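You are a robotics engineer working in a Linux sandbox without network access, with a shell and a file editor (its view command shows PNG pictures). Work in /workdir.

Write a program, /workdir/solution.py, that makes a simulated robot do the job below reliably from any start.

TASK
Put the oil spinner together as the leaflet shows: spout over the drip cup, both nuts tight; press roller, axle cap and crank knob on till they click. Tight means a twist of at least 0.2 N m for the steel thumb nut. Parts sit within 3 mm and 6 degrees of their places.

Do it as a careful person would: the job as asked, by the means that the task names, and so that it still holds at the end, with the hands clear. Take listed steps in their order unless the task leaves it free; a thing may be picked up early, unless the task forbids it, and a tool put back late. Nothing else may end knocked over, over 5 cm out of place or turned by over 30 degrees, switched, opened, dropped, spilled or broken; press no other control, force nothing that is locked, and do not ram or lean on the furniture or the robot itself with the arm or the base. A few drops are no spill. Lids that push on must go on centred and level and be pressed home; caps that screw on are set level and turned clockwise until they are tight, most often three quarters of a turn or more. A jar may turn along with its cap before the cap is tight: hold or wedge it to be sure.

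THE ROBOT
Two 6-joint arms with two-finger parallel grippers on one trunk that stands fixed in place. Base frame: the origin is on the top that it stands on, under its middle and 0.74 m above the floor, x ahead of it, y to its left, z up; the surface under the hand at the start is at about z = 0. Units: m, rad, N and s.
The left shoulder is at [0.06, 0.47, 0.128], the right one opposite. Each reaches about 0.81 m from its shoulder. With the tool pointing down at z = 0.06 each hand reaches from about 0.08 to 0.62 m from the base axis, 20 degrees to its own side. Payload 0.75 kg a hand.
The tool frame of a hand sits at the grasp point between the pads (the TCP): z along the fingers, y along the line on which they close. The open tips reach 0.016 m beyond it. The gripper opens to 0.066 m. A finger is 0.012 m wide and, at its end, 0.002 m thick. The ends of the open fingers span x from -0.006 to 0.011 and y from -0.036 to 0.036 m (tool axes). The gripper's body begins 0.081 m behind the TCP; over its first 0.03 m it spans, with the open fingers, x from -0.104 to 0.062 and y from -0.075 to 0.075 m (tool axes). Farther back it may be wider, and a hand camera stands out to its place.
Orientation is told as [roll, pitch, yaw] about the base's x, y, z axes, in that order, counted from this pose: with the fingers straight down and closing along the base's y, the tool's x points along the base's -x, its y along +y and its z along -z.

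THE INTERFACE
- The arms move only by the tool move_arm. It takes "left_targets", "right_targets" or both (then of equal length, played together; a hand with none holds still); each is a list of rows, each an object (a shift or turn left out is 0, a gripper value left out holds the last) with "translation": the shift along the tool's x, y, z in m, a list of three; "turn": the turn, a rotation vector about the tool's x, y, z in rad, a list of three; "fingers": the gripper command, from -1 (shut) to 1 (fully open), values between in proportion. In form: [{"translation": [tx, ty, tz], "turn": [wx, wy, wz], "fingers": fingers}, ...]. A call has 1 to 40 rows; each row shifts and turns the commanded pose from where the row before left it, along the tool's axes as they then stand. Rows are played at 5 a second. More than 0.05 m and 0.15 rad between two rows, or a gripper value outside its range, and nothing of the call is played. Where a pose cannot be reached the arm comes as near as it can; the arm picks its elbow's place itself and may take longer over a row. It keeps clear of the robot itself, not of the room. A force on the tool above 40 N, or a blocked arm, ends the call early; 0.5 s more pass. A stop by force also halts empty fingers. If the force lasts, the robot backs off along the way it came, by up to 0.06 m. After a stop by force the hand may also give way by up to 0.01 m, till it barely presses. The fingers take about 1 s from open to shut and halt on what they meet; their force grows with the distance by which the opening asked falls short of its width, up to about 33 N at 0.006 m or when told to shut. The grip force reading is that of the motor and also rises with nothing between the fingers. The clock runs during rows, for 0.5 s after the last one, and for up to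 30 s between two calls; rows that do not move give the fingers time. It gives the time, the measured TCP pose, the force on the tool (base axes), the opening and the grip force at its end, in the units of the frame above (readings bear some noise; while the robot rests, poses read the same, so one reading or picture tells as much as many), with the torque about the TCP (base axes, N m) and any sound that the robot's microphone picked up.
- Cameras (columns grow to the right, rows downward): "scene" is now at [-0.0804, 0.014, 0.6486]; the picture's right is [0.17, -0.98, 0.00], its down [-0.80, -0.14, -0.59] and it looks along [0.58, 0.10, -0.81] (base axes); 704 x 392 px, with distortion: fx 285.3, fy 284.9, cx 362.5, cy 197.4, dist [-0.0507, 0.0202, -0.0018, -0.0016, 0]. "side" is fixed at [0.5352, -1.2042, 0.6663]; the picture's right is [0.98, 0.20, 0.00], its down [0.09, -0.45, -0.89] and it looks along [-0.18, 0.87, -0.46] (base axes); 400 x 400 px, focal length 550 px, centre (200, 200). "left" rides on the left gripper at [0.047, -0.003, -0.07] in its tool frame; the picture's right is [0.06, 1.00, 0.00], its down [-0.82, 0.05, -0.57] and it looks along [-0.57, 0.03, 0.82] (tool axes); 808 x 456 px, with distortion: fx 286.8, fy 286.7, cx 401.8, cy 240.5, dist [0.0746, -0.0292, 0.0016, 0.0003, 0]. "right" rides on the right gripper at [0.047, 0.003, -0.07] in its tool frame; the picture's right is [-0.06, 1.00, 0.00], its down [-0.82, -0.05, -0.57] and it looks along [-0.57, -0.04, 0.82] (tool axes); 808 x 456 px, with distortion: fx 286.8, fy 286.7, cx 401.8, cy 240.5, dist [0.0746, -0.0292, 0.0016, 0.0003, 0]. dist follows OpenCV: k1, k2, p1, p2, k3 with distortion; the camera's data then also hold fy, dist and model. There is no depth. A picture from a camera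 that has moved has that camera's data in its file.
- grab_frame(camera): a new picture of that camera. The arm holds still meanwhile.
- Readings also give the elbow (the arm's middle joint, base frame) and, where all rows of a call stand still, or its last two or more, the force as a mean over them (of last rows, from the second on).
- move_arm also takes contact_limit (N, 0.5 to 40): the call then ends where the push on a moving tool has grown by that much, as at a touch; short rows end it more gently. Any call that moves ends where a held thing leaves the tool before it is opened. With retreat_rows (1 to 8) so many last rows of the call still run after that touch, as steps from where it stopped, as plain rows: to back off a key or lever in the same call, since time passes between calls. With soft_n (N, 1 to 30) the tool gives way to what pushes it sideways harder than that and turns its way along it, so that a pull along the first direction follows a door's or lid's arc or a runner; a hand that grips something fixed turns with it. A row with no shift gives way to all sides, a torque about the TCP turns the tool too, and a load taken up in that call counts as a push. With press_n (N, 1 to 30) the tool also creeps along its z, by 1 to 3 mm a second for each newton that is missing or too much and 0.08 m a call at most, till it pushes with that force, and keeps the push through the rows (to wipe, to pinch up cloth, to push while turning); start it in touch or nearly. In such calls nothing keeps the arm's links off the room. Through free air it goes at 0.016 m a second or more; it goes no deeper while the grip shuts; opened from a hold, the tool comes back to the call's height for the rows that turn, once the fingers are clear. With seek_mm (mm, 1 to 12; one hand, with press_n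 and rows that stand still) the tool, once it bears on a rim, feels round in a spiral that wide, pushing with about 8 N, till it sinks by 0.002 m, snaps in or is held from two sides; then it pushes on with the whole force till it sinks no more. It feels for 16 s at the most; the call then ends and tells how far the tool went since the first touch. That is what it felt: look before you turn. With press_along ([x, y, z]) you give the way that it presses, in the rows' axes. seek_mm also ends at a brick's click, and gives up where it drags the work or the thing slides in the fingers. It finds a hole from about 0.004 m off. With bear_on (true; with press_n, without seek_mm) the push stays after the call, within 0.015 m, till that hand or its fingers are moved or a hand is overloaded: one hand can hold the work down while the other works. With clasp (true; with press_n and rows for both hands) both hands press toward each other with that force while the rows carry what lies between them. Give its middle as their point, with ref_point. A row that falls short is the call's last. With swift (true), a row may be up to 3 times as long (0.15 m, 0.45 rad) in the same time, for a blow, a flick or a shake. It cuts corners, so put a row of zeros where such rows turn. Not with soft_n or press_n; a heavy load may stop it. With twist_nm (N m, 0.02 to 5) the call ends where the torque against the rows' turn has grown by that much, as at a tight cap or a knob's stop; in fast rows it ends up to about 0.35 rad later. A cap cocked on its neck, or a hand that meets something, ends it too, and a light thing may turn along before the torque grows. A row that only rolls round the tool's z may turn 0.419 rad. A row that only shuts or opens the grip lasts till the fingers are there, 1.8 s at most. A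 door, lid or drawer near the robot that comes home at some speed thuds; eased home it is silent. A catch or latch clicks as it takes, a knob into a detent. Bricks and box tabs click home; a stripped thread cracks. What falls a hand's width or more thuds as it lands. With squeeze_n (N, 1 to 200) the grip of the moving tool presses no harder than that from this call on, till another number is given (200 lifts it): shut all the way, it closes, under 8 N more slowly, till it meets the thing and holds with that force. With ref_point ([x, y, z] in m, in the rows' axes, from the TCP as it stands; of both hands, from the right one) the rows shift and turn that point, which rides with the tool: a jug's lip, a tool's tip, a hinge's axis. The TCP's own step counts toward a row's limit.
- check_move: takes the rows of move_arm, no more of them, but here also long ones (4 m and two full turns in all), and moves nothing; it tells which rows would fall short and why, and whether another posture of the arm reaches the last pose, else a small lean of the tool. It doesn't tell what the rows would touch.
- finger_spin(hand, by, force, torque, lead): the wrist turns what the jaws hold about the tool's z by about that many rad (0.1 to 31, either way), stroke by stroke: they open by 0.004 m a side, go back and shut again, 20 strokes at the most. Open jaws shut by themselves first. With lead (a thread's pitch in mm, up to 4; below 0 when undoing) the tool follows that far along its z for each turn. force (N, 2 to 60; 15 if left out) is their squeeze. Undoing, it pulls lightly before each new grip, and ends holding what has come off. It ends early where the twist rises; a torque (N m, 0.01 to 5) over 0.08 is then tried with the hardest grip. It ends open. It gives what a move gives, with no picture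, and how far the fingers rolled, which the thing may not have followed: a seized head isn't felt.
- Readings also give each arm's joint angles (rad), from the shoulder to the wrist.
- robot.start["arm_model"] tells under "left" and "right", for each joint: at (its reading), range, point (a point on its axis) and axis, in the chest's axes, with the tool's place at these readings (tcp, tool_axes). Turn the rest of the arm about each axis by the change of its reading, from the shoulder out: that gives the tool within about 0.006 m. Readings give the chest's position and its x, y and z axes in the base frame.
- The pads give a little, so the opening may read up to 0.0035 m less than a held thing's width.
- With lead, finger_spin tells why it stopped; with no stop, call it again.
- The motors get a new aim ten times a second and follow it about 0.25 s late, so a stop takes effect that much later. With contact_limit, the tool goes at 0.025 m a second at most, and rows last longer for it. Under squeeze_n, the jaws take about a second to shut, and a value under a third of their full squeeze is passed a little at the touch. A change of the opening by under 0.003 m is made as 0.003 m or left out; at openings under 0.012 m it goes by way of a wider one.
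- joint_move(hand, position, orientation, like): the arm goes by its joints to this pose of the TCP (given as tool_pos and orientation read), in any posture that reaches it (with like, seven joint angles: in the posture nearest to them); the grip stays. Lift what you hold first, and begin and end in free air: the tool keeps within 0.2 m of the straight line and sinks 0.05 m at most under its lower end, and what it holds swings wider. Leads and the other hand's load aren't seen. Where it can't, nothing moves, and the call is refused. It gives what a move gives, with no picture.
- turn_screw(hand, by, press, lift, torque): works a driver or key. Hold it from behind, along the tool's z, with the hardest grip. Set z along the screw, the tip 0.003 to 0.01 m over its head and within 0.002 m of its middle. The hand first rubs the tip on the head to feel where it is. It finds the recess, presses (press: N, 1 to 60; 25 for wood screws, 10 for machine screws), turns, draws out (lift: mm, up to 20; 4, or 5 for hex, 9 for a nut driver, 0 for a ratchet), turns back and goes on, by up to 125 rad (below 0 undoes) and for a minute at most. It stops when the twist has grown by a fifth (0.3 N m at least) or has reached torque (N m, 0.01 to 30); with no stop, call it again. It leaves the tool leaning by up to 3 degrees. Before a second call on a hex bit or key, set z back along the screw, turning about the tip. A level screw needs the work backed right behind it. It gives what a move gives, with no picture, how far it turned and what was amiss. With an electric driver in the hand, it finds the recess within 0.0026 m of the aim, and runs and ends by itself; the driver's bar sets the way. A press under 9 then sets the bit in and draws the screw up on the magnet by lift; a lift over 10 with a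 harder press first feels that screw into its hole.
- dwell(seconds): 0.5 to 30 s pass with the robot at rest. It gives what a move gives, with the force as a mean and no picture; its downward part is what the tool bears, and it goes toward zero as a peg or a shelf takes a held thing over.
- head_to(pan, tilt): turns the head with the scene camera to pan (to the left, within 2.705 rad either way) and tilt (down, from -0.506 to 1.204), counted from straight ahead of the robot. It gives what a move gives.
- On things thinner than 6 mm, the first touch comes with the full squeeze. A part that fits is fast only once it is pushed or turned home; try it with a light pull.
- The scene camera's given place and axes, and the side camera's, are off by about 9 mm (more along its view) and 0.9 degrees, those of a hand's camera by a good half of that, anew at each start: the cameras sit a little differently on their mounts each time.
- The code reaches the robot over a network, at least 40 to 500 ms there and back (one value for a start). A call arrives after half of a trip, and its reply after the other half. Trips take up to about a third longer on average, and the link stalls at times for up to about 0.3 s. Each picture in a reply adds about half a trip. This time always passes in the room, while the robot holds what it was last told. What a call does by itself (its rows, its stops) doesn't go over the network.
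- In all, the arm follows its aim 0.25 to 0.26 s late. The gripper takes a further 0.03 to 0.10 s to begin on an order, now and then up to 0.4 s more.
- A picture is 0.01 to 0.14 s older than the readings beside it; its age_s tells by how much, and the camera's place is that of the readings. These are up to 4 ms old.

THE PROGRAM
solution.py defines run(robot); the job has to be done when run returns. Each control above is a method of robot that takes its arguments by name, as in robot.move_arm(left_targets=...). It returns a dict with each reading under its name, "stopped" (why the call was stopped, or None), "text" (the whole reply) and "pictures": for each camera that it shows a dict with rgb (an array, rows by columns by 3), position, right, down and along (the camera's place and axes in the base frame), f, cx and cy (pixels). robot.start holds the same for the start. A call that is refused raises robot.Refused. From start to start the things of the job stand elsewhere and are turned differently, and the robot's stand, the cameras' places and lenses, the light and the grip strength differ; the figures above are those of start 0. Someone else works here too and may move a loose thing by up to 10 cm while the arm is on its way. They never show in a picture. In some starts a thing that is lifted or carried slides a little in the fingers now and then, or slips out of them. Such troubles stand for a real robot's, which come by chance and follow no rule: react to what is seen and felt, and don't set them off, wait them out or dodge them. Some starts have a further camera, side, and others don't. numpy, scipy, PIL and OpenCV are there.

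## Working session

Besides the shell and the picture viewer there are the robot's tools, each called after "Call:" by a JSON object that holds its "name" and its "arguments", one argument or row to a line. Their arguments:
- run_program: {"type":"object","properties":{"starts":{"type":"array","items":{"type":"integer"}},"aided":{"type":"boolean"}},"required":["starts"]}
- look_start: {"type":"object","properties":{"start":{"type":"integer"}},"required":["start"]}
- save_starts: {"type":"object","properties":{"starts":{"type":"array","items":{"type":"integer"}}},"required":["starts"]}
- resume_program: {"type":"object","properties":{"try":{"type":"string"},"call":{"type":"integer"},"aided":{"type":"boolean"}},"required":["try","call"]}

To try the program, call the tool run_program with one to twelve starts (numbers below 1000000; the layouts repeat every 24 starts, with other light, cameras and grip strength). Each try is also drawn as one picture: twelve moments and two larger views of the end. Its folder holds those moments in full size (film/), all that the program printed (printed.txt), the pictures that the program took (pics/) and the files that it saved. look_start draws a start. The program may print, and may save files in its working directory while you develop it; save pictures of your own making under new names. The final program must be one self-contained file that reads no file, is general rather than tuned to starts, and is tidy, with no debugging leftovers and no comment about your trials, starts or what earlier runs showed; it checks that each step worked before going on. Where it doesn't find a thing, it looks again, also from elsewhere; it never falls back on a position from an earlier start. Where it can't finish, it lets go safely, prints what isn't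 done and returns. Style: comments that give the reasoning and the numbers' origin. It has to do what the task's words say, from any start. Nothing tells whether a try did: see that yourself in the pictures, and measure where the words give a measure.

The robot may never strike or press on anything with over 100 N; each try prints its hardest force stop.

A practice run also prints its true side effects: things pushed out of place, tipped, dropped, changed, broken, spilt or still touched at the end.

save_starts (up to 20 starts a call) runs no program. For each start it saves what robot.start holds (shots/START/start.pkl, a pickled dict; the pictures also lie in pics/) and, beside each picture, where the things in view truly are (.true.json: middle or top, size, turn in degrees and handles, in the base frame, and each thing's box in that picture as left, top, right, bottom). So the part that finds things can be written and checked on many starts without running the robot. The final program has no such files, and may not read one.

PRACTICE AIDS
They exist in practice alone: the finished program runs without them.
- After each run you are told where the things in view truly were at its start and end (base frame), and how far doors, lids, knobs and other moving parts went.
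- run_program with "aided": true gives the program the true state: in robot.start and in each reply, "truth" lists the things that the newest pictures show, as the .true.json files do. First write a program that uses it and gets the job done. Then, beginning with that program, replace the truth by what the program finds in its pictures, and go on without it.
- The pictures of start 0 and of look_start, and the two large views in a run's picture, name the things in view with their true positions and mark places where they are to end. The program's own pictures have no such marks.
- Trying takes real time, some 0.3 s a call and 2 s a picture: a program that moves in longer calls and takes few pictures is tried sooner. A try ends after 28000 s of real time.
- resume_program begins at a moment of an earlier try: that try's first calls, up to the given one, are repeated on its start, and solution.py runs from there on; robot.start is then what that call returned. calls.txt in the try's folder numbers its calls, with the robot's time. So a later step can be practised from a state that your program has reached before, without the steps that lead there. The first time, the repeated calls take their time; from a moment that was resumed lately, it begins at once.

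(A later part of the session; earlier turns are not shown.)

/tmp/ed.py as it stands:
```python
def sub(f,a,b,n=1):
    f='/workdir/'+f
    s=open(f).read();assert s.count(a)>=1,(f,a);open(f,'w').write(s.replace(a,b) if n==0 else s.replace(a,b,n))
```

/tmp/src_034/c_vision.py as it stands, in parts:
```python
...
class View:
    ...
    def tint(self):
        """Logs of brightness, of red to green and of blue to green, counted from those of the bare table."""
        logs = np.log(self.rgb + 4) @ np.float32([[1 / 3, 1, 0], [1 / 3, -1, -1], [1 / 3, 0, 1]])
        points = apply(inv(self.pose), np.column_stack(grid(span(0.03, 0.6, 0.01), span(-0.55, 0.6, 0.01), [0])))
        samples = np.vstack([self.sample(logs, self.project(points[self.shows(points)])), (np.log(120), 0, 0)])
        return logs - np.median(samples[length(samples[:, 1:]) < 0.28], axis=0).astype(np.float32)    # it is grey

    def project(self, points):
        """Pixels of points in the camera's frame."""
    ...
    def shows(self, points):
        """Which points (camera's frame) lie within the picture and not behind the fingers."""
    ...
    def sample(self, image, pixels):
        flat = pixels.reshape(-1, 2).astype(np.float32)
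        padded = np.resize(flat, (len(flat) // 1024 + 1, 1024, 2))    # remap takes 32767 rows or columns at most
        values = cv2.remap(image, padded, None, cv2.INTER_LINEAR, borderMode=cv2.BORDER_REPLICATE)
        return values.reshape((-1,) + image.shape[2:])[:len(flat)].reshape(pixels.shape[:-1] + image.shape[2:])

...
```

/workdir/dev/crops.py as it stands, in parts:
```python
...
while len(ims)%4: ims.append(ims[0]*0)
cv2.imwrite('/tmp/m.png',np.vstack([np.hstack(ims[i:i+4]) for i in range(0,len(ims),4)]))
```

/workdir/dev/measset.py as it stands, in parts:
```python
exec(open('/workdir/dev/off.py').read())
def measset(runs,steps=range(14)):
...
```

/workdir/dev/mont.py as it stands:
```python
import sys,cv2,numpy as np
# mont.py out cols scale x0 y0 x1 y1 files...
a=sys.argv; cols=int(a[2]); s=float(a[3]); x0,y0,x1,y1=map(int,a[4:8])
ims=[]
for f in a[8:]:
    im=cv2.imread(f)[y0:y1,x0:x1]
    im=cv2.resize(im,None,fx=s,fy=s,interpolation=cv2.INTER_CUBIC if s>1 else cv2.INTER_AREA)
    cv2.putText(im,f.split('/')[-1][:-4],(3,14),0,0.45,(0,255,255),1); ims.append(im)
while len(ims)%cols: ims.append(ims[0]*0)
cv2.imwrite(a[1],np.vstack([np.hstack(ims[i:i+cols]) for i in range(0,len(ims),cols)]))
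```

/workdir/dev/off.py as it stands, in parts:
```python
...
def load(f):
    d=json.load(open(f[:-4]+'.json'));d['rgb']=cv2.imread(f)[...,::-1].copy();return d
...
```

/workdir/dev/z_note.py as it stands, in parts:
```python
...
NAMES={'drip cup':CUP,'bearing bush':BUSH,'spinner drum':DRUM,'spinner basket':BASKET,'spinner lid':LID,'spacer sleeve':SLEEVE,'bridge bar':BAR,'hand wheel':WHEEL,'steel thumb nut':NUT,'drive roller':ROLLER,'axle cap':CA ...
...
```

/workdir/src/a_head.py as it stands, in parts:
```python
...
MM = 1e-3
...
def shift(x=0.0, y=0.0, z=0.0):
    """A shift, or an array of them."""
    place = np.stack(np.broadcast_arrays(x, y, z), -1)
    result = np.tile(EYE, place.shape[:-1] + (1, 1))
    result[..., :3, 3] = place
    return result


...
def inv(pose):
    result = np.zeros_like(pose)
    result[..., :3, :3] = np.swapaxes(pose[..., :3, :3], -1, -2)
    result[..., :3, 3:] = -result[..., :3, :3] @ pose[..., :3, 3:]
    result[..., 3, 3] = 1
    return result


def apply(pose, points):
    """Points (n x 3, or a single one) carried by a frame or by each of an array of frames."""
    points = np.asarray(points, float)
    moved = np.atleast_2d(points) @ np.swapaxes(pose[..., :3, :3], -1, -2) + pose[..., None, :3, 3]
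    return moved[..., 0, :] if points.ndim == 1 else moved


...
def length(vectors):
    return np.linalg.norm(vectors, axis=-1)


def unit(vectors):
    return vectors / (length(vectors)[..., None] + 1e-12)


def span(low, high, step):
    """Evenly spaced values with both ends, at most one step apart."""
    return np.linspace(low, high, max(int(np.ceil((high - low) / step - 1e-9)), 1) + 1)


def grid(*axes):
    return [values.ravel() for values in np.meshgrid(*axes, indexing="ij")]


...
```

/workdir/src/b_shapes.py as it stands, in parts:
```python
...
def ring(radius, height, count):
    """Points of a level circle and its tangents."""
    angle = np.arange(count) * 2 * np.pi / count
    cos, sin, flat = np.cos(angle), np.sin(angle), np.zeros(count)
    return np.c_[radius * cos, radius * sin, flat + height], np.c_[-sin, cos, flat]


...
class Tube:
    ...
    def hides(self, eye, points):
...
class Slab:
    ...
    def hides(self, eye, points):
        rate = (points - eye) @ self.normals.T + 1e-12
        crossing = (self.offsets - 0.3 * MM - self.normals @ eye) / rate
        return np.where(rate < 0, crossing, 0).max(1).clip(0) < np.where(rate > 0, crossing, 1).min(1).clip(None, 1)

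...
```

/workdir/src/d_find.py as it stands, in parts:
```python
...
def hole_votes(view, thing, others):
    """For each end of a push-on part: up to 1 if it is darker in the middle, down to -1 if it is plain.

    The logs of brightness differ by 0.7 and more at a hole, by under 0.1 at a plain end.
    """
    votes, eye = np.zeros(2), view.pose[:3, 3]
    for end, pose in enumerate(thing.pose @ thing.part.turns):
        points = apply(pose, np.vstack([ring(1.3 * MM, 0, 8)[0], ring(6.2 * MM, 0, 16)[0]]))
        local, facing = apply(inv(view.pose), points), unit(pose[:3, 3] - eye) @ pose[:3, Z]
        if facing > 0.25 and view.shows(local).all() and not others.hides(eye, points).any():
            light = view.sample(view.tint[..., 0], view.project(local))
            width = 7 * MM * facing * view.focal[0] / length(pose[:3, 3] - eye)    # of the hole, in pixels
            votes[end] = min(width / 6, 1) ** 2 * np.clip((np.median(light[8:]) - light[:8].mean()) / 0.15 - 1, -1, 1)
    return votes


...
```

```bash
cd /workdir && cat > /tmp/hole2.py <<'E'
exec(open('/workdir/dev/off.py').read())
class U(pickle.Unpickler):
    def persistent_load(s,i): return {p.name:p for p in NAMES.values()}[i]
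D=U(open('/tmp/holeset.pkl','rb')).load()
def new_votes(view, thing, others):
    votes, eye = np.zeros(2), view.pose[:3, 3]
    raw=np.zeros(2)
    for end, pose in enumerate(thing.pose @ thing.part.turns):
        points = apply(pose @ shift(*grid([-MM, 0, MM], [-MM, 0, MM], span(-2, 3, 1) * MM)), np.vstack([ring(1.3 * MM, 0, 8)[0], ring(6.2 * MM, 0, 16)[0]]))
        local, facing = apply(inv(view.pose), points.reshape(-1,3)), unit(pose[:3, 3] - eye) @ pose[:3, Z]
        if facing > 0.25 and view.shows(local).all() and not others.hides(eye, points.reshape(-1,3)).any():
            light = view.sample(view.tint[..., 0], view.project(local)).reshape(-1,24)
            width = 7 * MM * facing * view.focal[0] / length(pose[:3, 3] - eye)    # of the hole, in pixels
            raw[end]=(np.percentile(light[:,8:],10,axis=1) - light[:,:8].mean(1)).max()
            votes[end] = min(width / 6, 1) ** 2 * np.clip(raw[end] / 0.15 - 1, -1, 1)
    return votes,raw
ims=[]
for run,k,call,v,t,o in D:
    old=hole_votes(v,t,o);new,raw=new_votes(v,t,o)
    if not old.any() and not new.any(): continue
    end=int(abs(old).argmax() if old.any() else abs(new).argmax())
    c=v.project(apply(inv(v.pose),(t.pose@t.part.turns[end])[:3,3]))
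    im=cv2.getRectSubPix(((v.rgb.clip(0,255)/255)**0.7*255).astype(np.uint8)[...,::-1].copy(),(56,56),tuple(c.tolist()))
    im=cv2.resize(im,(112,112),interpolation=cv2.INTER_CUBIC);im[55:57,55:57]=(0,0,255)
    cv2.putText(im,f'{old[end]:.1f} {new[end]:.1f} {raw[end]:.2f}',(1,10),0,0.36,(0,255,255) if np.sign(old[end])==np.sign(new[end]) else (0,0,255),1)
    cv2.putText(im,f'{run[1:3]}s{run[9:]} {call} e{end}',(1,108),0,0.36,(255,255,0),1);ims.append(im)
while len(ims)%12: ims.append(ims[0]*0)
cv2.imwrite('/tmp/m.png',np.vstack([np.hstack(ims[i:i+12]) for i in range(0,len(ims),12)]))
E
python /tmp/hole2.py
```

```text
(no output)
```

View /tmp/m.png

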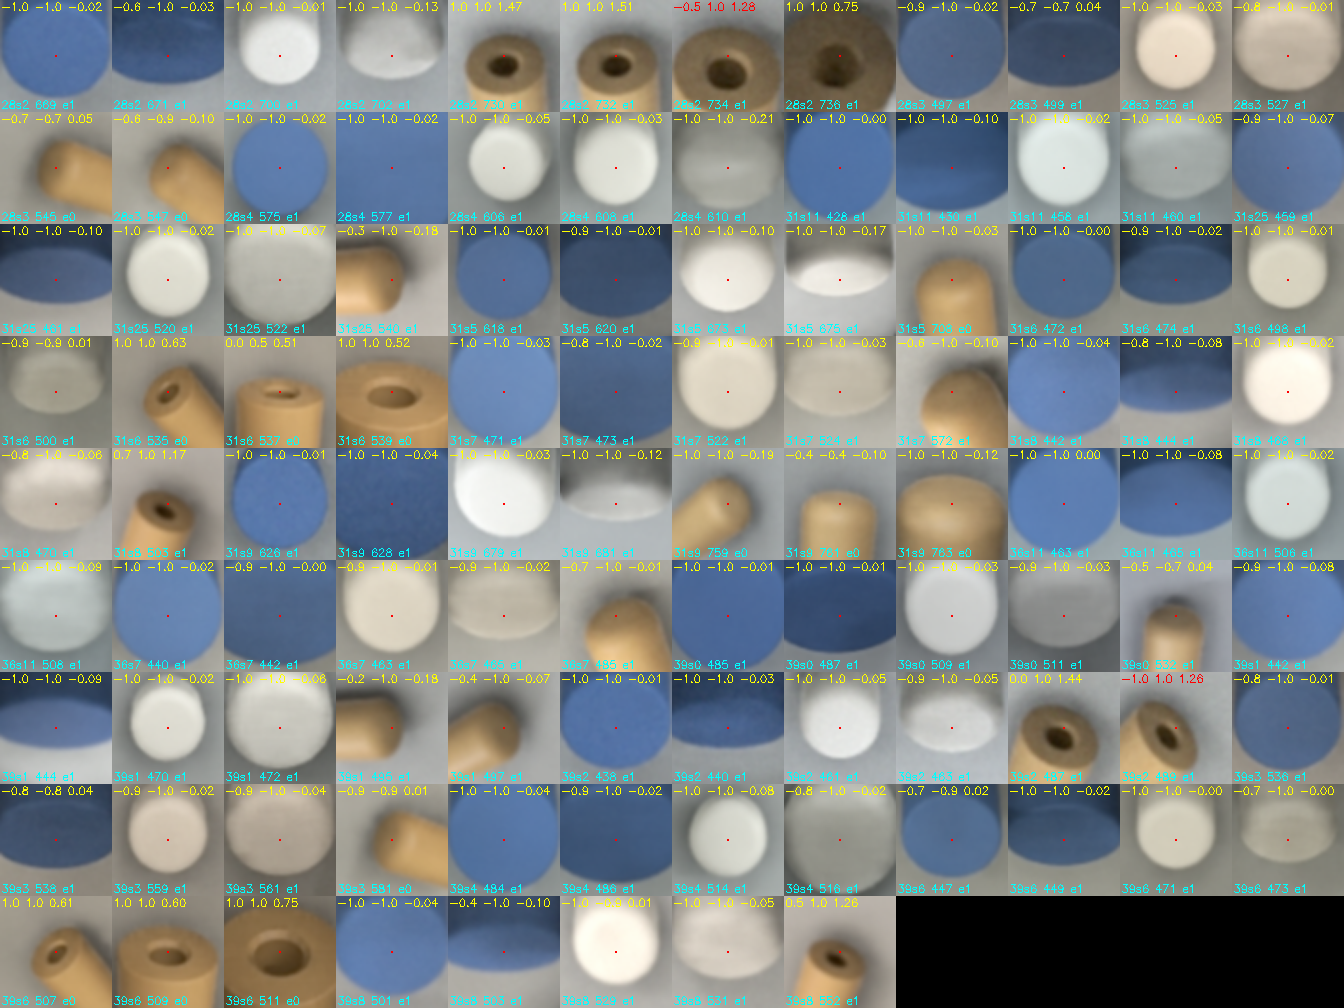

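```bash
cd /workdir && python - <<'E'
import sys; sys.path.insert(0,'/tmp')
from ed import sub
sub('src/d_find.py','''    The logs of brightness differ by 0.7 and more at a hole, by under 0.1 at a plain end.
    """
    votes, eye = np.zeros(2), view.pose[:3, 3]
    for end, pose in enumerate(thing.pose @ thing.part.turns):
        points = apply(pose, np.vstack([ring(1.3 * MM, 0, 8)[0], ring(6.2 * MM, 0, 16)[0]]))
        local, facing = apply(inv(view.pose), points), unit(pose[:3, 3] - eye) @ pose[:3, Z]
        if facing > 0.25 and view.shows(local).all() and not others.hides(eye, points).any():
            light = view.sample(view.tint[..., 0], view.project(local))
            width = 7 * MM * facing * view.focal[0] / length(pose[:3, 3] - eye)    # of the hole, in pixels
            votes[end] = min(width / 6, 1) ** 2 * np.clip((np.median(light[8:]) - light[:8].mean()) / 0.15 - 1, -1, 1)
    return votes
''','''    The logs of brightness differ by 0.5 and more at a hole, by under 0.05 at a plain end. A part that was fitted
    the wrong way round is off by up to 3 mm along its axis, so the hole is looked for at several places.
    """
    votes, eye = np.zeros(2), view.pose[:3, 3]
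    places = shift(*grid([-MM, 0, MM], [-MM, 0, MM], span(-2, 3, 1) * MM))
    probes = apply(places, np.vstack([ring(1.3 * MM, 0, 8)[0], ring(6.2 * MM, 0, 16)[0]])).reshape(-1, 3)
    for end, pose in enumerate(thing.pose @ thing.part.turns):
        local, facing = apply(inv(view.pose) @ pose, probes), unit(pose[:3, 3] - eye) @ pose[:3, Z]
        if facing > 0.25 and view.shows(local).all() and not others.hides(eye, apply(pose, probes)).any():
            light = view.sample(view.tint[..., 0], view.project(local)).reshape(len(places), -1)
            darker = (np.percentile(light[:, 8:], 10, axis=1) - light[:, :8].mean(1)).max()
            width = 7 * MM * facing * view.focal[0] / length(pose[:3, 3] - eye)    # of the hole, in pixels
            votes[end] = min(width / 6, 1) ** 2 * np.clip(darker / 0.2 - 1, -1, 1)
    return votes
''')
E
echo ---- s3 drum; awk '/==== step 2 /{f=1} /==== step 3 /{f=0} f' runs/039_start3/log.txt | grep -vE "\[v[0-9]" | cut -c1-190 | head -40
echo ---- s8 basket; awk '/==== step 3 /{f=1} /==== step 4 /{f=0} f' runs/039_start8/log.txt | cut -c1-190 | head -30
echo ---- s0 basket; awk '/==== step 3 /{f=1} /==== step 4 /{f=0} f' runs/039_start0/log.txt | cut -c1-190 | grep -v "   rest" | head -40
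echo ---- s6 cup; awk '/==== step 1 /{f=1} /==== step 2 /{f=0} f' runs/039_start6/log.txt | cut -c1-190 | head -40
```

```text
---- s3 drum
==== step 2 call 148 time 313.60 cpu 32.62
measure drum 0.58 [-0.25 -0.1  -0.06]
orient drum [0.49] 0.00
chain drum 5.19 [('left', np.int64(549))]
move drum left True 37.00
measure drum 0.61 [-0.06 -0.22  0.12]
measure drum 0.76 [-0.71 -0.31  0.04]
gripped drum 3.00 32.90
      T [-390.  210.   40.] tilt 0 yaw 263.00 [0.0, 0.08] B [0.334, -0.05] -90.00  inhand err [ 1.96 13.37 -0.07]
grip drum 0.66 79 [-0.54  0.13 -0.82 -0.03 -0.99 -0.23] free 0.65 [-0.31  0.18 -0.28  0.11 -0.03 -0.4 ]
MISHAP no free way for the left hand 
      T [-253.   64.   97.] tilt 2 yaw -1.00 [0.055, 0.14] B [0.334, -0.05] -90.00  inhand err [-11.98   0.34   1.15]
slip? drum 0.92 3.87 [-1.25 -0.19  1.45 -0.26  0.05  0.2 ] 2.70 votes 78 33 1 28
SLIPPED
measure drum 0.58 [ 0.56 -1.88 -0.09]
spot 0.72 0.72
base 0.74 1145 [-0.02 -0.01  0.37  0.03] 0.42
measure drum 0.51 [-0.38  0.3  -0.04]
orient drum [0.4] 0.02
chain drum 1.51 [('left', np.int64(475))]
move drum left True 22.00
measure drum 0.72 [-0.07 -0.34  0.38]
measure drum 0.78 [-0.46 -0.06  0.19]
gripped drum 3.00 33.60
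      T [-251.   64.   40.] tilt 0 yaw 1.00 [0.0, 0.08] B [0.334, -0.05] -90.00  inhand err [-14.04   0.37  -0.35]
grip drum 0.89 236 [-0.4   0.27 -1.01  0.46 -0.9  -0.46] free 0.89 [ 0.07 -0.07  0.02  0.09 -0.   -0.2 ]
      T [  2. -17. 150.] tilt 3 yaw 1.00 [0.104, 0.196] B [0.334, -0.05] -90.00  inhand err [-14.27  -0.36  -3.4 ]
   wide 0.33 0.82 [ 2.18 -0.58 -1.95  0.06 -0.06 -0.09]
slip? drum 0.82 6.77 [ 2.18 -0.58 -1.95  0.06 -0.06 -0.09] 2.70 votes 232 184 26 139
SLIPPED
base 0.94 63 [ 0.1  -0.04  0.59 -0.01] 0.78
   drift 0.95 63 [0.57 0.07 0.01]
   off [-3.   -1.23  0.75  2.31 -7.19 59.82]
      T [  2. -13. 120.] tilt 0 yaw 0.00 [0.079, 0.16] B [0.334, -0.05] -90.00  inhand err [-12.49  -1.06  -0.71]
slip? drum 0.84 0.16 [-0.    0.05  0.08  0.01  0.01  0.24] 2.70 votes 231 0 0 0
base 0.88 84 [ 0.15 -0.13  0.61 -0.11] 0.91
   drift 0.73 122 [ 0.77 -0.15 -0.25]
   off [-0.27 -0.11 -0.21  1.24 -1.27 30.36]
      settle 4 [ 0.22 -0.37 -0.01 -0.33  0.38 -0.54] [-64.68 -45.93  46.77  -4.03  64.48  15.99] [ 0.2  -0.26  0.08  0.04 -0.17  0.39] [6.1, -11.5, 1.2]
settled 0.50 4.04
---- s8 basket
==== step 3 call 160 time 321.70 cpu 36.84
chain basket 1.11 [('left', np.int64(7))]
move basket left True 22.00
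measure basket 0.50 [ 1.51 -1.5   0.14]
      [v0162_020]
measure basket 0.26 [-1.81  1.43 -0.09]
      [v0164_021]
MISHAP the basket is no longer where it was 
spot 0.63 0.63
base 0.60 727 [ 0.    0.02 -0.03 -0.36] 0.04
found basket 0.81 [0.33 0.25 0.05] 0.00
chain basket 1.24 [('left', np.int64(7))]
move basket left True 22.00
measure basket 0.48 [ 1.52 -0.2   0.17]
      [v0179_022]
measure basket 0.23 [-2.25  0.21 -0.03]
      [v0181_023]
MISHAP the basket is no longer where it was 
spot 0.64 0.64
base 0.58 731 [-0.01  0.07  0.   -0.31] 0.08
found basket 0.78 [0.33 0.25 0.05] 0.00
chain basket 1.31 [('left', np.int64(7))]
move basket left True 22.00
measure basket 0.50 [ 0.44 -1.33  0.16]
      [v0196_024]
measure basket 0.35 [-0.45  0.85  0.44]
      [v0198_025]
gripped basket 6.90 32.30
      T [-221.11  -45.14   48.  ] tilt 0 yaw 6.00 [0.0, 0.096] B [0.335, 0.034] -89.00  inhand err [ 1.71  0.92 -0.9 ]
grip basket 0.73 247 [-0.04  0.01  0.09  0.46  0.01 -1.36] free 0.73 [-0.02 -0.05  0.    0.03 -0.01 -0.07]
---- s0 basket
==== step 3 call 150 time 269.10 cpu 38.68
chain basket 0.81 [('left', np.int64(6))]
move basket left True 15.00
measure basket 0.55 [ 0.65 -0.46  0.25]
      [v0152_021]
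measure basket 0.48 [-0.78  0.    0.82]
      [v0154_022]
gripped basket 7.00 33.20
      T [-265.34  -74.76   48.  ] tilt 0 yaw 3.00 [0.0, 0.096] B [0.325, 0.033] -88.00  inhand err [ 1.3   0.12 -1.5 ]
grip basket 0.90 252 [-0.03  0.03  0.04  0.12  0.02 -0.9 ] free 0.90 [-0.03  0.    0.   -0.   -0.03 -0.04]
      [v0158_023]
   >> 160 move_arm stopped in row 6 (left hand): the held thing left the tool
MISHAP stopped in row 6 (left hand): the held thing left the tool; the commanded pose is now the measured one 
spot 0.55 0.55
base 0.64 732 [-0.04 -0.26  0.04 -0.09] 0.28
dumped hunt 181
   TRUE spinner basket [299. 264.  48.] tilt 0 [0.0, 0.096]
fallen basket 0.88 [0.3  0.26 0.05] 0.00 False
chain basket 0.81 [('left', np.int64(6))]
move basket left True 15.00
measure basket 0.77 [ 0.02 -0.58  0.38]
      [v0184_024]
measure basket 0.79 [-0.38  0.26  0.59]
      [v0186_025]
gripped basket 6.90 33.40
      T [-230.8   -59.96   48.  ] tilt 0 yaw -5.00 [0.0, 0.096] B [0.325, 0.033] -88.00  inhand err [ 1.36  0.43 -1.92]
grip basket 0.89 249 [-0.08  0.01  0.13  0.11  0.07 -0.19] free 0.88 [-0.05 -0.02  0.02  0.01 -0.04 -0.01]
      [v0188_026]
      T [  0.36  -1.99 189.  ] tilt 0 yaw -19.00 [0.141, 0.237] B [0.325, 0.033] -88.00  inhand err [-0.27 -0.9  -2.03]
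slip? basket 0.83 0.29 [-0.12 -0.37  0.04  0.06 -0.06  0.02] 6.90 votes 250 0 0 0
base 1.00 13 [ 0.04 -0.02  0.02 -0.  ] 0.10
   drift 0.92 26 [-0.34  0.46  0.19]
      [v0191_027]
   off [ 0.12  0.28 -0.39 -1.45 -0.53 67.09]
      T [  0.4   -0.99 189.  ] tilt 0 yaw -19.00 [0.141, 0.237] B [0.325, 0.033] -88.00  inhand err [ 0.73 -0.9  -2.03]
base fits [0.   0.55 0.28 0.23 0.28 0.22 0.22 0.33 0.33]
spot 0.51 0.55
      T [ -0.53   1.04 153.  ] tilt 0 yaw -19.00 [0.105, 0.201] B [0.325, 0.033] -88.00  inhand err [ 0.5  -0.86 -2.17]
slip? basket 0.82 0.28 [-0.07 -0.34  0.01  0.04 -0.01 -0.05] 6.90 votes 250 0 0 0
base 0.95 21 [-0.   -0.34 -0.32 -0.03] 0.47
---- s6 cup
==== step 1 call 100 time 188.20 cpu 29.37
chain drip cup 0.73 [('left', np.int64(4))]
move drip cup left True -0.00
measure drip cup 0.36 [-0.28 -0.54 -0.1 ]
      [v0103_010]
measure drip cup 0.28 [ 0.24 -1.84 -0.05]
      [v0105_011]
gripped drip cup 47.00 6.40
      T [ -15.56 -228.57   14.  ] tilt 0 yaw 94.00 [0.0, 0.029] B [0.344, 0.024] -88.00  inhand err [-0.21  3.28  0.15]
grip drip cup 0.41 232 [ 0.01 -0.16  0.   -0.32 -0.08  0.08] free 0.49 [-0.31 -0.97 -0.01 -0.41  0.04  0.6 ]
      [v0108_012]
      T [  -0.41 -110.03   88.  ] tilt 1 yaw 170.00 [0.074, 0.103] B [0.344, 0.024] -88.00  inhand err [-2.33  0.38  0.79]
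slip? drip cup 0.39 0.72 [ 0.12 -0.23 -0.01  0.11  0.17 -0.56] 47.00 votes 232 0 0 0
base 0.74 359 [-0.02  0.22  0.3   0.59] 0.41
   drift 0.68 419 [ 0.3  -0.17  0.57]
      [v0111_013]
   off [ 0.21 -0.31 -0.39  0.54  0.16 59.18]
      T [  -0.48 -112.03   39.  ] tilt 1 yaw 171.00 [0.025, 0.054] B [0.344, 0.024] -88.00  inhand err [-2.85  0.68  0.34]
slip? drip cup 0.45 1.45 [-0.1  -1.21 -0.    0.46  0.02 -0.64] 47.00 votes 232 44 26 31
base 0.65 387 [-0.03  0.4   0.45  0.64] 0.64
   drift 0.62 411 [ 0.46 -0.32  0.64]
      [v0113_014]
   off [ 0.49 -0.21 -0.01  0.11  1.51 10.41]
      settle 4 [-0.23 -0.12  0.01  0.1  -0.21 -0.84] [-63.92 -46.24  64.98  -1.23  69.4  -62.42] [-0.04 -0.39  0.7  -0.04 -0.37  0.07] [4.2, -10.0, -4.2]
settled 0.23 4.34
in -3.36 [-0.49  0.2   0.22  0.19 -1.02  0.64] [0.8, 1.5, 7.1]
      T [  -1.41 -109.99   31.  ] tilt 8 yaw 169.00 [0.013, 0.049] B [0.344, 0.024] -88.00 
base 0.74 439 [-0.02  0.31  0.23  0.7 ] 0.41
   heights 0.40 0.40 2.66 2.66
seated drip cup 0.38 0.40 263 [ 0.03  0.87  0.   -0.45 -0.06  2.66]
      [v0121_015]
```

```bash
cd /workdir && python dev/mont.py /tmp/m.png 2 0.8 200 60 1050 684 runs/039_start6/v0103_010.jpg runs/039_start6/v0108_012.jpg runs/039_start6/v0113_014.jpg runs/039_start6/v0121_015.jpg
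```

```text
(no output)
```

View /tmp/m.png

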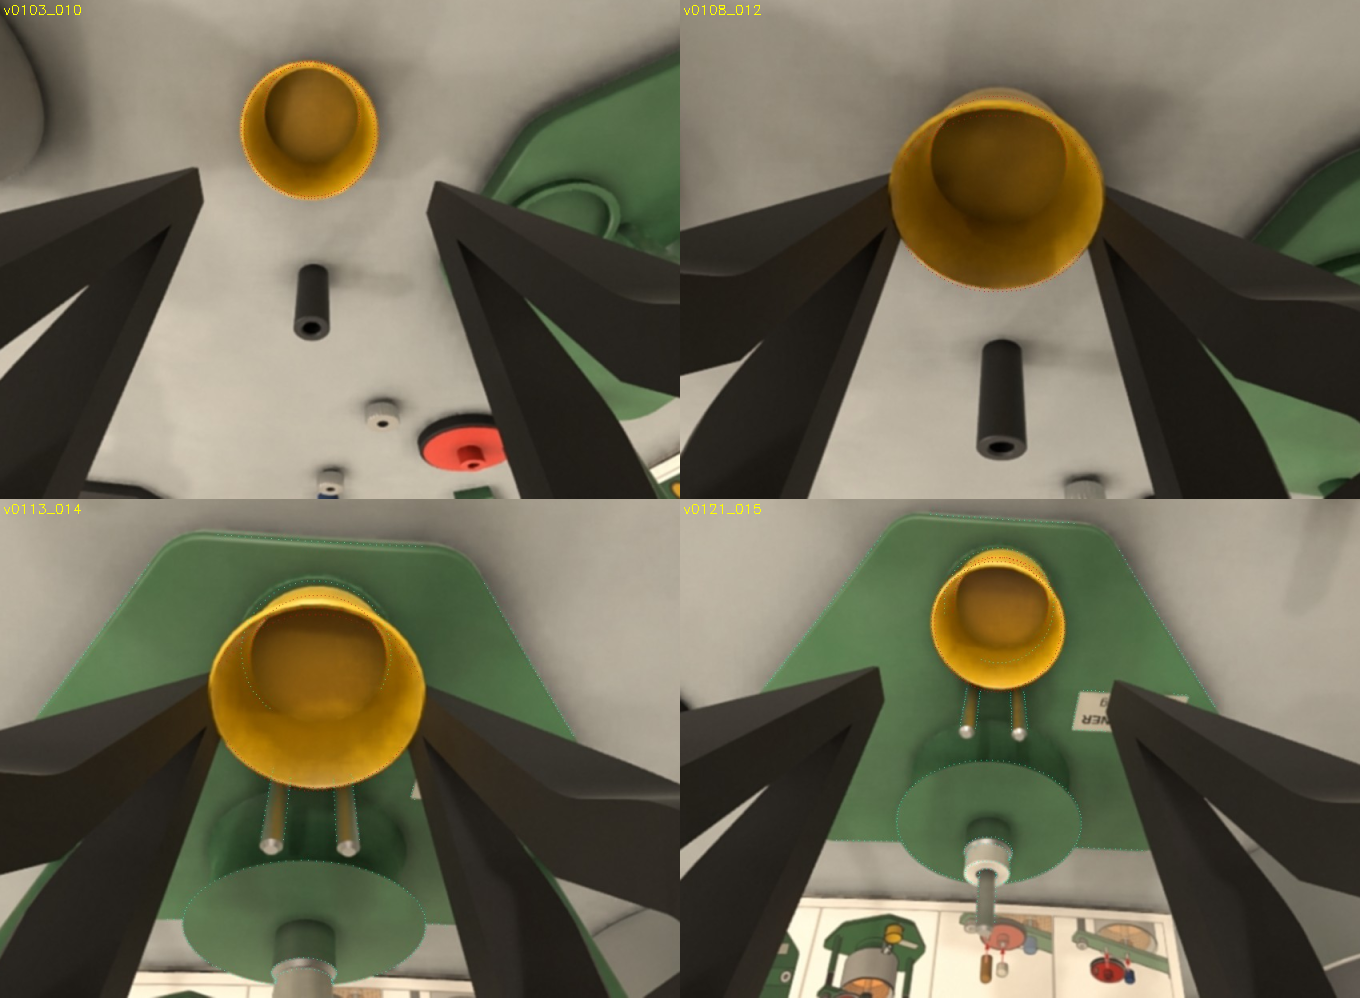

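```bash
cd /workdir && for r in runs/03[169]_start* runs/028_*; do echo -n "$r "; awk '/==== step 1 /{f=1} /==== step 2 /{f=0} f' $r/log.txt | grep -E "^move|inhand|^seated|^grip |T \[.*[0-9] $" | sed -E 's/.*inhand err/E/; s/move drip cup//; s/.*(tilt [0-9]+) yaw.*/\1/; s/grip drip cup ([0-9.]+) .*/g\1/; s/seated drip cup//' | tr '\n' ' ' | sed 's/  */ /g'; echo; done; sed -n 1,128p src/b_shapes.py
```

```text
runs/031_start10  right True 0.00 E [ 0.12 -4.69 -0.14] g0.52 E [-0.96 -0.74 0.08] E [-1.02 -0.38 0.32] tilt 0 0.67 0.67 208 [-0.65 0.22 -0. 0.13 0.43 1.16] 
runs/031_start11  right True 0.00 E [-0.13 0.87 0.13] g0.45 E [-0.33 0.71 -1.45] E [-0.38 0.19 -1.51] tilt 0 0.63 0.64 211 [-0.53 -0.09 0. -0.23 0.15 1.43] 
runs/031_start25  right True -0.00 E [ 0.47 -0.47 -0.1 ] g0.34 E [-1.13 1.37 0.81] E [-1.12 0.88 0.5 ] tilt 0 0.69 0.70 218 [-0.21 0.18 -0. 0.22 -0.3 0.63] 
runs/031_start5  right True -0.00 E [-0.04 1.12 -0.12] g0.54 E [-0.1 0.38 0.14] E [ 0.21 0.48 -0.12] tilt 0 0.38 0.39 210 [-0.09 0.18 -0. 0.05 -0.09 0.24] 
runs/031_start6  left True -0.00 E [0.35 1.35 0.97] g0.48 E [ 0.16 -0.03 -0.25] E [ 0.13 -0.04 0.2 ] tilt 0 0.67 0.69 211 [ 0.14 -0.28 0. -0.37 -0.52 0.95] 
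runs/031_start7  right True 22.00 E [-0.76 1.97 -0.24] g0.51 E [ 1.39 -0.65 -1.47] E [ 0.86 -0.1 -1.07] tilt 0 0.53 0.54 210 [0.78 0.3 0. 0.57 0.5 0.35] 
runs/031_start8  right True -0.00 E [-2.26 -0.15 -0.07] g0.55 E [-0.52 0.73 -1.06] E [-0.51 1.24 -0.26] tilt 0 0.55 0.56 222 [-0.22 -0.42 0. -0.56 0.04 1.57] 
runs/031_start9  left True -0.00 E [-1.85 1.09 -0.24] g0.30 E [-1.77 -0.86 0.04] E [-1.79 -0.54 -0.31] tilt 0 0.63 0.63 233 [-0.41 0.1 -0. 0.61 0.25 1.47] 
runs/036_start10  right True 0.00 E [ 0.07 -3.46 0.16] g0.58 E [-0.3 -0.57 0.59] E [-0.68 -0.45 0.53] tilt 0 0.47 0.50 260 [ 0.45 -0.22 -0. -0.01 0.48 4.26] tilt 0 tilt 0 0.55 0.57 248 [-0.94 -0.99 0. -0.3 0.48 3.29] 
runs/036_start11  right True 0.00 E [-0.38 0.33 -0.19] g0.60 E [ 1.12 1.06 -0.44] E [0.68 0.45 0.09] tilt 0 0.37 0.41 266 [ 1.2 -0.3 -0. -0.04 0.37 3.05] 
runs/036_start7  right True 22.00 E [-1.18 1.19 0.04] g0.41 E [ 0.5 -0.18 -0.94] E [ 0.89 -0. -0.83] tilt 0 0.52 0.54 207 [ 0.63 0.29 -0. 0.15 0.85 0.81] 
runs/036_start9  left True -0.00 E [-1.71 1.43 -0.22] g0.43 E [-1.02 -0.14 0.12] E [-1.16 0.46 0.08] tilt 0 0.39 0.41 254 [-0.64 0.06 -0. 0.23 -0.05 1.8 ] 
runs/039_start0  right True -0.00 E [-1.69 -1.03 -0.01] g0.52 E [-1.64 -0.06 1.22] E [-0.91 0.08 1.6 ] tilt 0 0.47 0.49 272 [-0.07 -1.86 -0. -0.24 -0.17 2.76] 
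runs/039_start1  right True -0.00 E [ 0.1 -1.24 0.13] g0.61 E [-0.3 -0.65 4.98] E [-1.2 -0.46 0.51] tilt 0 0.68 0.68 203 [-0.34 -0.49 0. -0.96 -0.19 0.98] 
runs/039_start2  right True 8.00 E [ 0.16 -0.24 0.14] g0.62 E [-0.09 0.05 -0.23] E [ 0.79 -0.18 -0.16] tilt 0 0.45 0.47 250 [ 1.55 -0.4 0. -0.02 0.34 2.22] 
runs/039_start3  right True -0.00 E [ 0.16 -0.02 -0.11] g0.62 E [-0.04 0.14 0.05] E [-0.3 -0.08 -0.78] tilt 0 0.66 0.66 203 [-0.4 -0.09 0. 0.17 0.04 0.86] 
runs/039_start4  right True -20.00 E [ 0.95 -1.47 -0.3 ] g0.44 E [ 0.27 -0.46 -0.04] E [ 0.38 -0.63 -0.19] tilt 0 0.57 0.57 209 [ 0.47 -0.01 -0. -0.14 -0.59 1.28] 
runs/039_start5 
runs/039_start6  left True -0.00 E [-0.21 3.28 0.15] g0.41 E [-2.33 0.38 0.79] E [-2.85 0.68 0.34] tilt 8 0.38 0.40 263 [ 0.03 0.87 0. -0.45 -0.06 2.66] 
runs/039_start8  right True 8.00 E [-2.27 -0.41 1.12] g0.49 E [-0.47 0.91 0.23] E [-0.6 0.77 -0.46] tilt 0 0.51 0.51 223 [ 0.06 -0.54 -0. -0.67 -0.64 1.53] 
runs/028_start1  right True -0.00 right True 0.00 E [ 0.52 -1.26 -0.16] g0.59 E [ 0.44 0.14 -0.31] E [-0.2 -0.66 -0.39] tilt 0 0.51 0.53 254 [ 0.73 1.45 0. -0.03 0.03 2.99] 
runs/028_start2  right True 8.00 E [ 0.03 -0.08 0.1 ] g0.64 E [ 0.86 -0.63 0.06] E [ 0.82 -0.36 0.14] tilt 0 0.48 0.50 259 [-0.58 -0.39 0. -0.53 -0.39 4.09] tilt 0 0.51 0.53 250 [-0.5 -0.89 -0. -0.45 -0.02 3.93] tilt 0 0.50 0.53 250 [-0.5 -0.19 0. 0.36 -0.14 4.32] tilt 0 left True -0.50 tilt 0 tilt 0 E [ 2.04 0.02 -4.04] g0.64 E [ 1.22 -0.08 -2.77] E [ 0.6 -0.18 -2.55] tilt 0 0.59 0.59 207 [-0.56 -0.05 -0. 0.22 0.21 0.7 ] 
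runs/028_start3  right True -0.00 E [-1.19 -0.85 0.14] g0.62 E [ 0.54 -0.81 -0.89] E [ 0.01 -0.97 -0.09] tilt 0 0.69 0.69 203 [-0.09 -0.21 0. -0.1 -0.55 0.74] 
runs/028_start4  right True -10.00 E [ 2.06 -2.03 -0.17] g0.41 E [ 2.3 -0.55 0.17] E [ 1.74 -0.77 -0.08] tilt 0 0.56 0.56 209 [-0.73 -0. 0. 0.01 1.01 1.25] 
# ---------------------------------------------------------------- shapes

def ring(radius, height, count):
    """Points of a level circle and its tangents."""
    angle = np.arange(count) * 2 * np.pi / count
    cos, sin, flat = np.cos(angle), np.sin(angle), np.zeros(count)
    return np.c_[radius * cos, radius * sin, flat + height], np.c_[-sin, cos, flat]


def line(start, end, density):
    """Points of a straight edge and its tangents."""
    count = int(np.clip(length(end - start) * density, 3, 60))
    return np.linspace(start, end, count), np.tile(unit(end - start), (count, 1))


class Tube:
    """An upright cylinder, perhaps bored or tapered.

    edges names those that show well in pictures: t and b for the outer rims at top and bottom, i and j for
    the bore's, s for the two sides. A rim that is not sharp shows further in, by the bevel. A dome is the radius
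    of a top rim that is well rounded; where it does not bound the outline, it shows as a change of shading.
    """

    def __init__(self, radius, bottom, top, edges="tsb", bore=0.0, foot=None, bevel=0.0, dome=0.0, at=(0, 0, 0), turn=EYE):
        self.radius, self.bottom, self.top = radius * MM, bottom * MM, top * MM
        self.bore, self.bevel, self.dome, self.foot = bore * MM, bevel * MM, dome * MM, (foot or radius) * MM
        self.edges, self.pose = edges, shift(*np.array(at) * MM) @ turn
        self.ball = np.array([0, 0, (top + bottom) / 2, np.hypot(radius, (top - bottom) / 2)]) * MM

    def outline(self, eye, density):
        cut = self.dome or self.bevel
        rims = {"t": (self.radius - cut, self.top - cut), "i": (self.bore, self.top),
                "b": (self.foot - self.bevel, self.bottom + self.bevel), "j": (self.bore, self.bottom)}
        found = [ring(radius, height, int(np.clip(2 * np.pi * radius * density, 12, 120)))
                 for key, (radius, height) in rims.items() if key in self.edges]
        if self.dome:
            points, tangents = found[0]
            out = unit(np.cross(tangents, points - eye))    # to where the line of sight grazes the rounding
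            out *= np.sign((out * points)[:, :2].sum(1, keepdims=True))
            shading = unit(unit(points * (1, 1, 0)) + (0, 0, 1.5))
            found[0] = points + self.dome * np.where(out[:, Z:] > 0, out, shading), tangents
        level = self.foot + (self.radius - self.foot) * (eye[Z] - self.bottom) / (self.top - self.bottom)
        if "s" in self.edges and abs(level) < length(eye[:2]):
            for side in (-1, 1):
                angle = np.arctan2(eye[Y], eye[X]) + side * np.arccos(level / length(eye[:2]))
                out = np.array([np.cos(angle), np.sin(angle), 0])
                low, high = self.foot * out + [0, 0, self.bottom], self.radius * out + [0, 0, self.top - self.dome]
                found.append(line(0.92 * low + 0.08 * high, 0.08 * low + 0.92 * high, density))
        return found

    def hides(self, eye, points):
        slack = 0.25 * MM + 1.2 * self.bevel + 0.25 * self.dome    # keeps a shape from hiding its own edges
        ray = points - eye
        rise = np.where(abs(ray[:, Z]) < 1e-9, 1e-9, ray[:, Z])
        ends = np.sort([(self.bottom + slack - eye[Z]) / rise, (self.top - slack - eye[Z]) / rise], axis=0)
        first, last = np.maximum(ends[0], 0), np.minimum(ends[1], 1)
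        nearest = np.clip(-(ray[:, :2] @ eye[:2]) / (length(ray[:, :2]) ** 2 + 1e-12), first, last)
        at_first, at_last, closest = (length(eye[:2] + t[:, None] * ray[:, :2]) for t in (first, last, nearest))
        in_bore = np.maximum(at_first, at_last) < self.bore + slack if self.bore else False
        return (first < last) & (closest < min(self.radius, self.foot) - slack) & np.logical_not(in_bore)

    def surface(self, step):
        rings = [(np.interp(z, (self.bottom, self.top), (self.foot, self.radius)), z)
                 for z in span(self.bottom, self.top, step)]
        rings += [(radius, self.top) for radius in span(self.bore, self.radius, step)[:-1]]
        return np.vstack([ring(radius, z, max(int(2 * np.pi * radius / step), 6))[0] for radius, z in rings])


class Slab:
    """A plate with a convex plan, corners anticlockwise. Its edges are used short of the rounded corners."""

    def __init__(self, corners, bottom, top, edges="t", corner=2.0, pose=EYE):
        self.corners, self.bottom, self.top = np.array(corners) * MM, bottom * MM, top * MM
        self.edges, self.corner, self.pose = edges, corner * MM, pose
        self.ahead = unit(np.roll(self.corners, -1, 0) - self.corners)
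        out = np.c_[self.ahead[:, Y], -self.ahead[:, X], np.zeros(len(corners))]
        self.normals = np.vstack([out, (0, 0, 1), (0, 0, -1)])
        self.offsets = np.r_[(out[:, :2] * self.corners).sum(1), self.top, -self.bottom]
        middle = self.corners.mean(0)
        self.ball = np.r_[middle, self.top, length(self.corners - middle).max() + self.top - self.bottom]

    def outline(self, eye, density):
        starts = self.corners + self.corner * self.ahead
        ends = np.roll(self.corners, -1, 0) - self.corner * self.ahead
        return [line(np.r_[start, z], np.r_[end, z], density) for start, end in zip(starts, ends)
                for key, z in (("t", self.top), ("b", self.bottom)) if key in self.edges]

    def hides(self, eye, points):
        rate = (points - eye) @ self.normals.T + 1e-12
        crossing = (self.offsets - 0.3 * MM - self.normals @ eye) / rate
        return np.where(rate < 0, crossing, 0).max(1).clip(0) < np.where(rate > 0, crossing, 1).min(1).clip(None, 1)

    def surface(self, step):
        plan = np.column_stack(grid(*map(span, self.corners.min(0), self.corners.max(0), (step, step))))
        plan = plan[(plan @ self.normals[:-2, :2].T <= self.offsets[:-2] + 1e-6).all(1)]
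        return np.vstack([np.c_[plan, np.full(len(plan), z)] for z in (self.bottom, self.top)])


class Wire:
    """A straight edge that hides nothing."""

    pose, ball = EYE, np.zeros(4)

    def __init__(self, start, end):
        self.start, self.end = np.array(start) * MM, np.array(end) * MM

    def outline(self, eye, density):
        return [line(self.start, self.end, density)]

    def hides(self, eye, points):
        return np.zeros(len(points), bool)


class Body:
    """A rigid set of shapes. Each has a frame, and a ball (middle and radius) that encloses it."""

    def __init__(self, *shapes):
        self.shapes = [(shape, shape.pose) for shape in shapes]

    def joined(self, others):
        """This body with others, each given with its frame."""
        result = Body()
        result.shapes = self.shapes + [(shape, pose @ own) for body, pose in others for shape, own in body.shapes]
        return result

    def outline(self, eye, density):
        """The points of the edges that the eye sees, and their tangents."""
        found = [(apply(pose, points), tangents @ pose[:3, :3].T)
```

```bash
cd /workdir && sed -n 60,170p src/c_vision.py
```

```text
            # The fingers' roots come into view from the sides as they shut.
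            wide = (self.opening / 2 + 7 * MM) / (19 * MM)
            seen &= (rays[..., X] > -0.42 * rays[..., Z]) | (abs(rays[..., Y]) < wide * rays[..., Z])
        return seen

    def sample(self, image, pixels):
        flat = pixels.reshape(-1, 2).astype(np.float32)
        padded = np.resize(flat, (len(flat) // 1024 + 1, 1024, 2))    # remap takes 32767 rows or columns at most
        values = cv2.remap(image, padded, None, cv2.INTER_LINEAR, borderMode=cv2.BORDER_REPLICATE)
        return values.reshape((-1,) + image.shape[2:])[:len(flat)].reshape(pixels.shape[:-1] + image.shape[2:])

    def density(self, pose):
        """Points per metre of outline that make one every 2.5 pixels."""
        return 0.4 * self.focal[0] / max(length(self.pose[:3, 3] - pose[:3, 3]), 0.08)

    def outline(self, body, pose, others=None):
        """The body's edges that show: points (room), their pixels and the edges' normals in the picture."""
        eye = self.pose[:3, 3]
        points, tangents = body.outline(apply(inv(pose), eye), self.density(pose))
        points, tangents = apply(pose, points), tangents @ pose[:3, :3].T
        seen = self.shows(apply(inv(self.pose), points))
        if others is not None:
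            seen[seen] = ~others.hides(eye, points[seen])
        return points[seen], *self.trace(points[seen], tangents[seen])

    def trace(self, points, tangents):
        """The pixels of points on edges (room), and the edges' normals in the picture."""
        pixels, ahead = self.project(apply(inv(self.pose), np.array([points, points + 1e-4 * tangents])))
        return pixels, unit(ahead - pixels)[:, ::-1] * (1, -1)

    def edges_near(self, pixels, normals, reach):
        """How far along each normal the likeliest edge lies (pixels), and how strong it is (0 to 1)."""
        steps = np.arange(-reach - 1, reach + 1.01, 0.5)
        across = pixels[:, None] + steps[:, None] * normals[:, None]
        along = np.c_[-normals[:, Y], normals[:, X]][:, None]
        profile = sum(self.sample(self.tones, across + k * along) for k in (-1, 0, 1)) / 3
        slope = length(profile[:, 4:] - profile[:, :-4])
        before, here, after, steps = slope[:, :-2], slope[:, 1:-1], slope[:, 2:], steps[3:-3]
        peak = (here > before) & (here >= after) & (here > 0.25)    # the grain stays under 0.25
        merit = peak * np.sqrt(np.minimum(here, 2.5)) * np.exp(-0.5 * (steps / (0.6 * reach)) ** 2)
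        best = np.arange(len(pixels)), merit.argmax(1)
        summit = 0.25 * (before - after)[best] / np.minimum((before + after - 2 * here)[best], -1e-6)
        return np.where(peak[best], steps[best[1]] + summit, 0), peak[best] * np.minimum(here[best] / 1.5, 1)

    def has_edge(self, pixels, normals):
        gaps, strengths = self.edges_near(pixels, normals, 2)
        return (abs(gaps) < 0.9) & (strengths > 0)

    def contrast(self, image, pixels, offsets):
        """How much the image differs between the two sides of each pixel; 1.5 is a clear edge."""
        change = self.sample(image, pixels + offsets) - self.sample(image, pixels - offsets)
        return np.minimum(length(change.reshape(pixels.shape[:-1] + (image[0, 0].size,))), 1.5)

    def best_motion(self, body, pose, motions, others=None, image=None, blur=1.0):
        """The pose after that one of the motions (room) which brings the body's outline onto the most contrast."""
        points, _, normals = self.outline(body, pose, others)
        if len(points) < 6:
            return pose
        keep = slice(None, None, len(points) // 200 + 1)
        points, offset = points[keep], 1.5 * blur * normals[keep]
        image = cv2.GaussianBlur(self.tones if image is None else image, (0, 0), blur)
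        merit = [self.contrast(image, self.project(apply(inv(self.pose) @ some, points)), offset).mean(1)
                 for some in np.array_split(motions, len(motions) // 1000 + 1)]
        return motions[np.concatenate(merit).argmax()] @ pose


@dataclass
class Fit:
    pose: np.ndarray
    support: float        # the share of the outline that lies on an edge of the picture
    count: int            # the points of the outline that show
    weight: np.ndarray    # 6 x 6, how firmly the picture holds the pose (inverse covariance)


def fit(views, body, pose, spread, others=None, reach=6, expected=None, pivot=None):
    """Moves the body until its outline lies on the edges in the pictures.

    spread (three turns in degrees, three shifts in mm, in the pivot's frame) tells how far it may be from the
    expected pose; reach is how many pixels its outline may be off at first.
    """
    expected = pose if expected is None else expected
    pivot = shift(*expected[:3, 3]) if pivot is None else pivot
    prior = np.diag(1 / (np.array(spread) * np.repeat([DEG, MM], 3)) ** 2)
    for reach in [r for r in (12, 9, 6, 4) if r <= reach] + [3, 2, 2]:
        rates, gaps, strengths = [], [], []
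        for view in views:
            points, pixels, normals = view.outline(body, pose, others)
            gap, strength = view.edges_near(pixels, normals, reach)
            seen = inv(view.pose)
            pull = np.column_stack([((view.project(apply(seen, points + 1e-5 * axis)) - pixels) * normals).sum(1)
                                    for axis in pivot[:3, :3].T]) / 1e-5
            rates.append(np.c_[np.cross(apply(inv(pivot), points), pull), pull])
            gaps.append(gap)
            strengths.append(strength)
        rate, gap, strength = np.vstack(rates), np.concatenate(gaps), np.concatenate(strengths)
        if len(gap) < 6:
            return Fit(expected, 0.0, 0, np.zeros((6, 6)))
        strayed, step = step_of(inv(pivot) @ pose @ inv(expected) @ pivot), np.zeros(6)
        for _ in range(5):
            # Points on another edge count for little; neighbours err alike, so each is trusted to a pixel only.
            trust = strength / (1 + ((gap - rate @ step) / (0.17 * reach)) ** 2)
            weight = rate.T @ (trust[:, None] * rate)
            step = np.linalg.solve(weight + prior, rate.T @ (trust * gap) - prior @ strayed)
        pose = pivot @ nudge(step) @ inv(pivot) @ pose
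    return Fit(pose, np.mean((abs(gap - rate @ step) < 0.7) & (strength > 0)), len(gap), weight)
```

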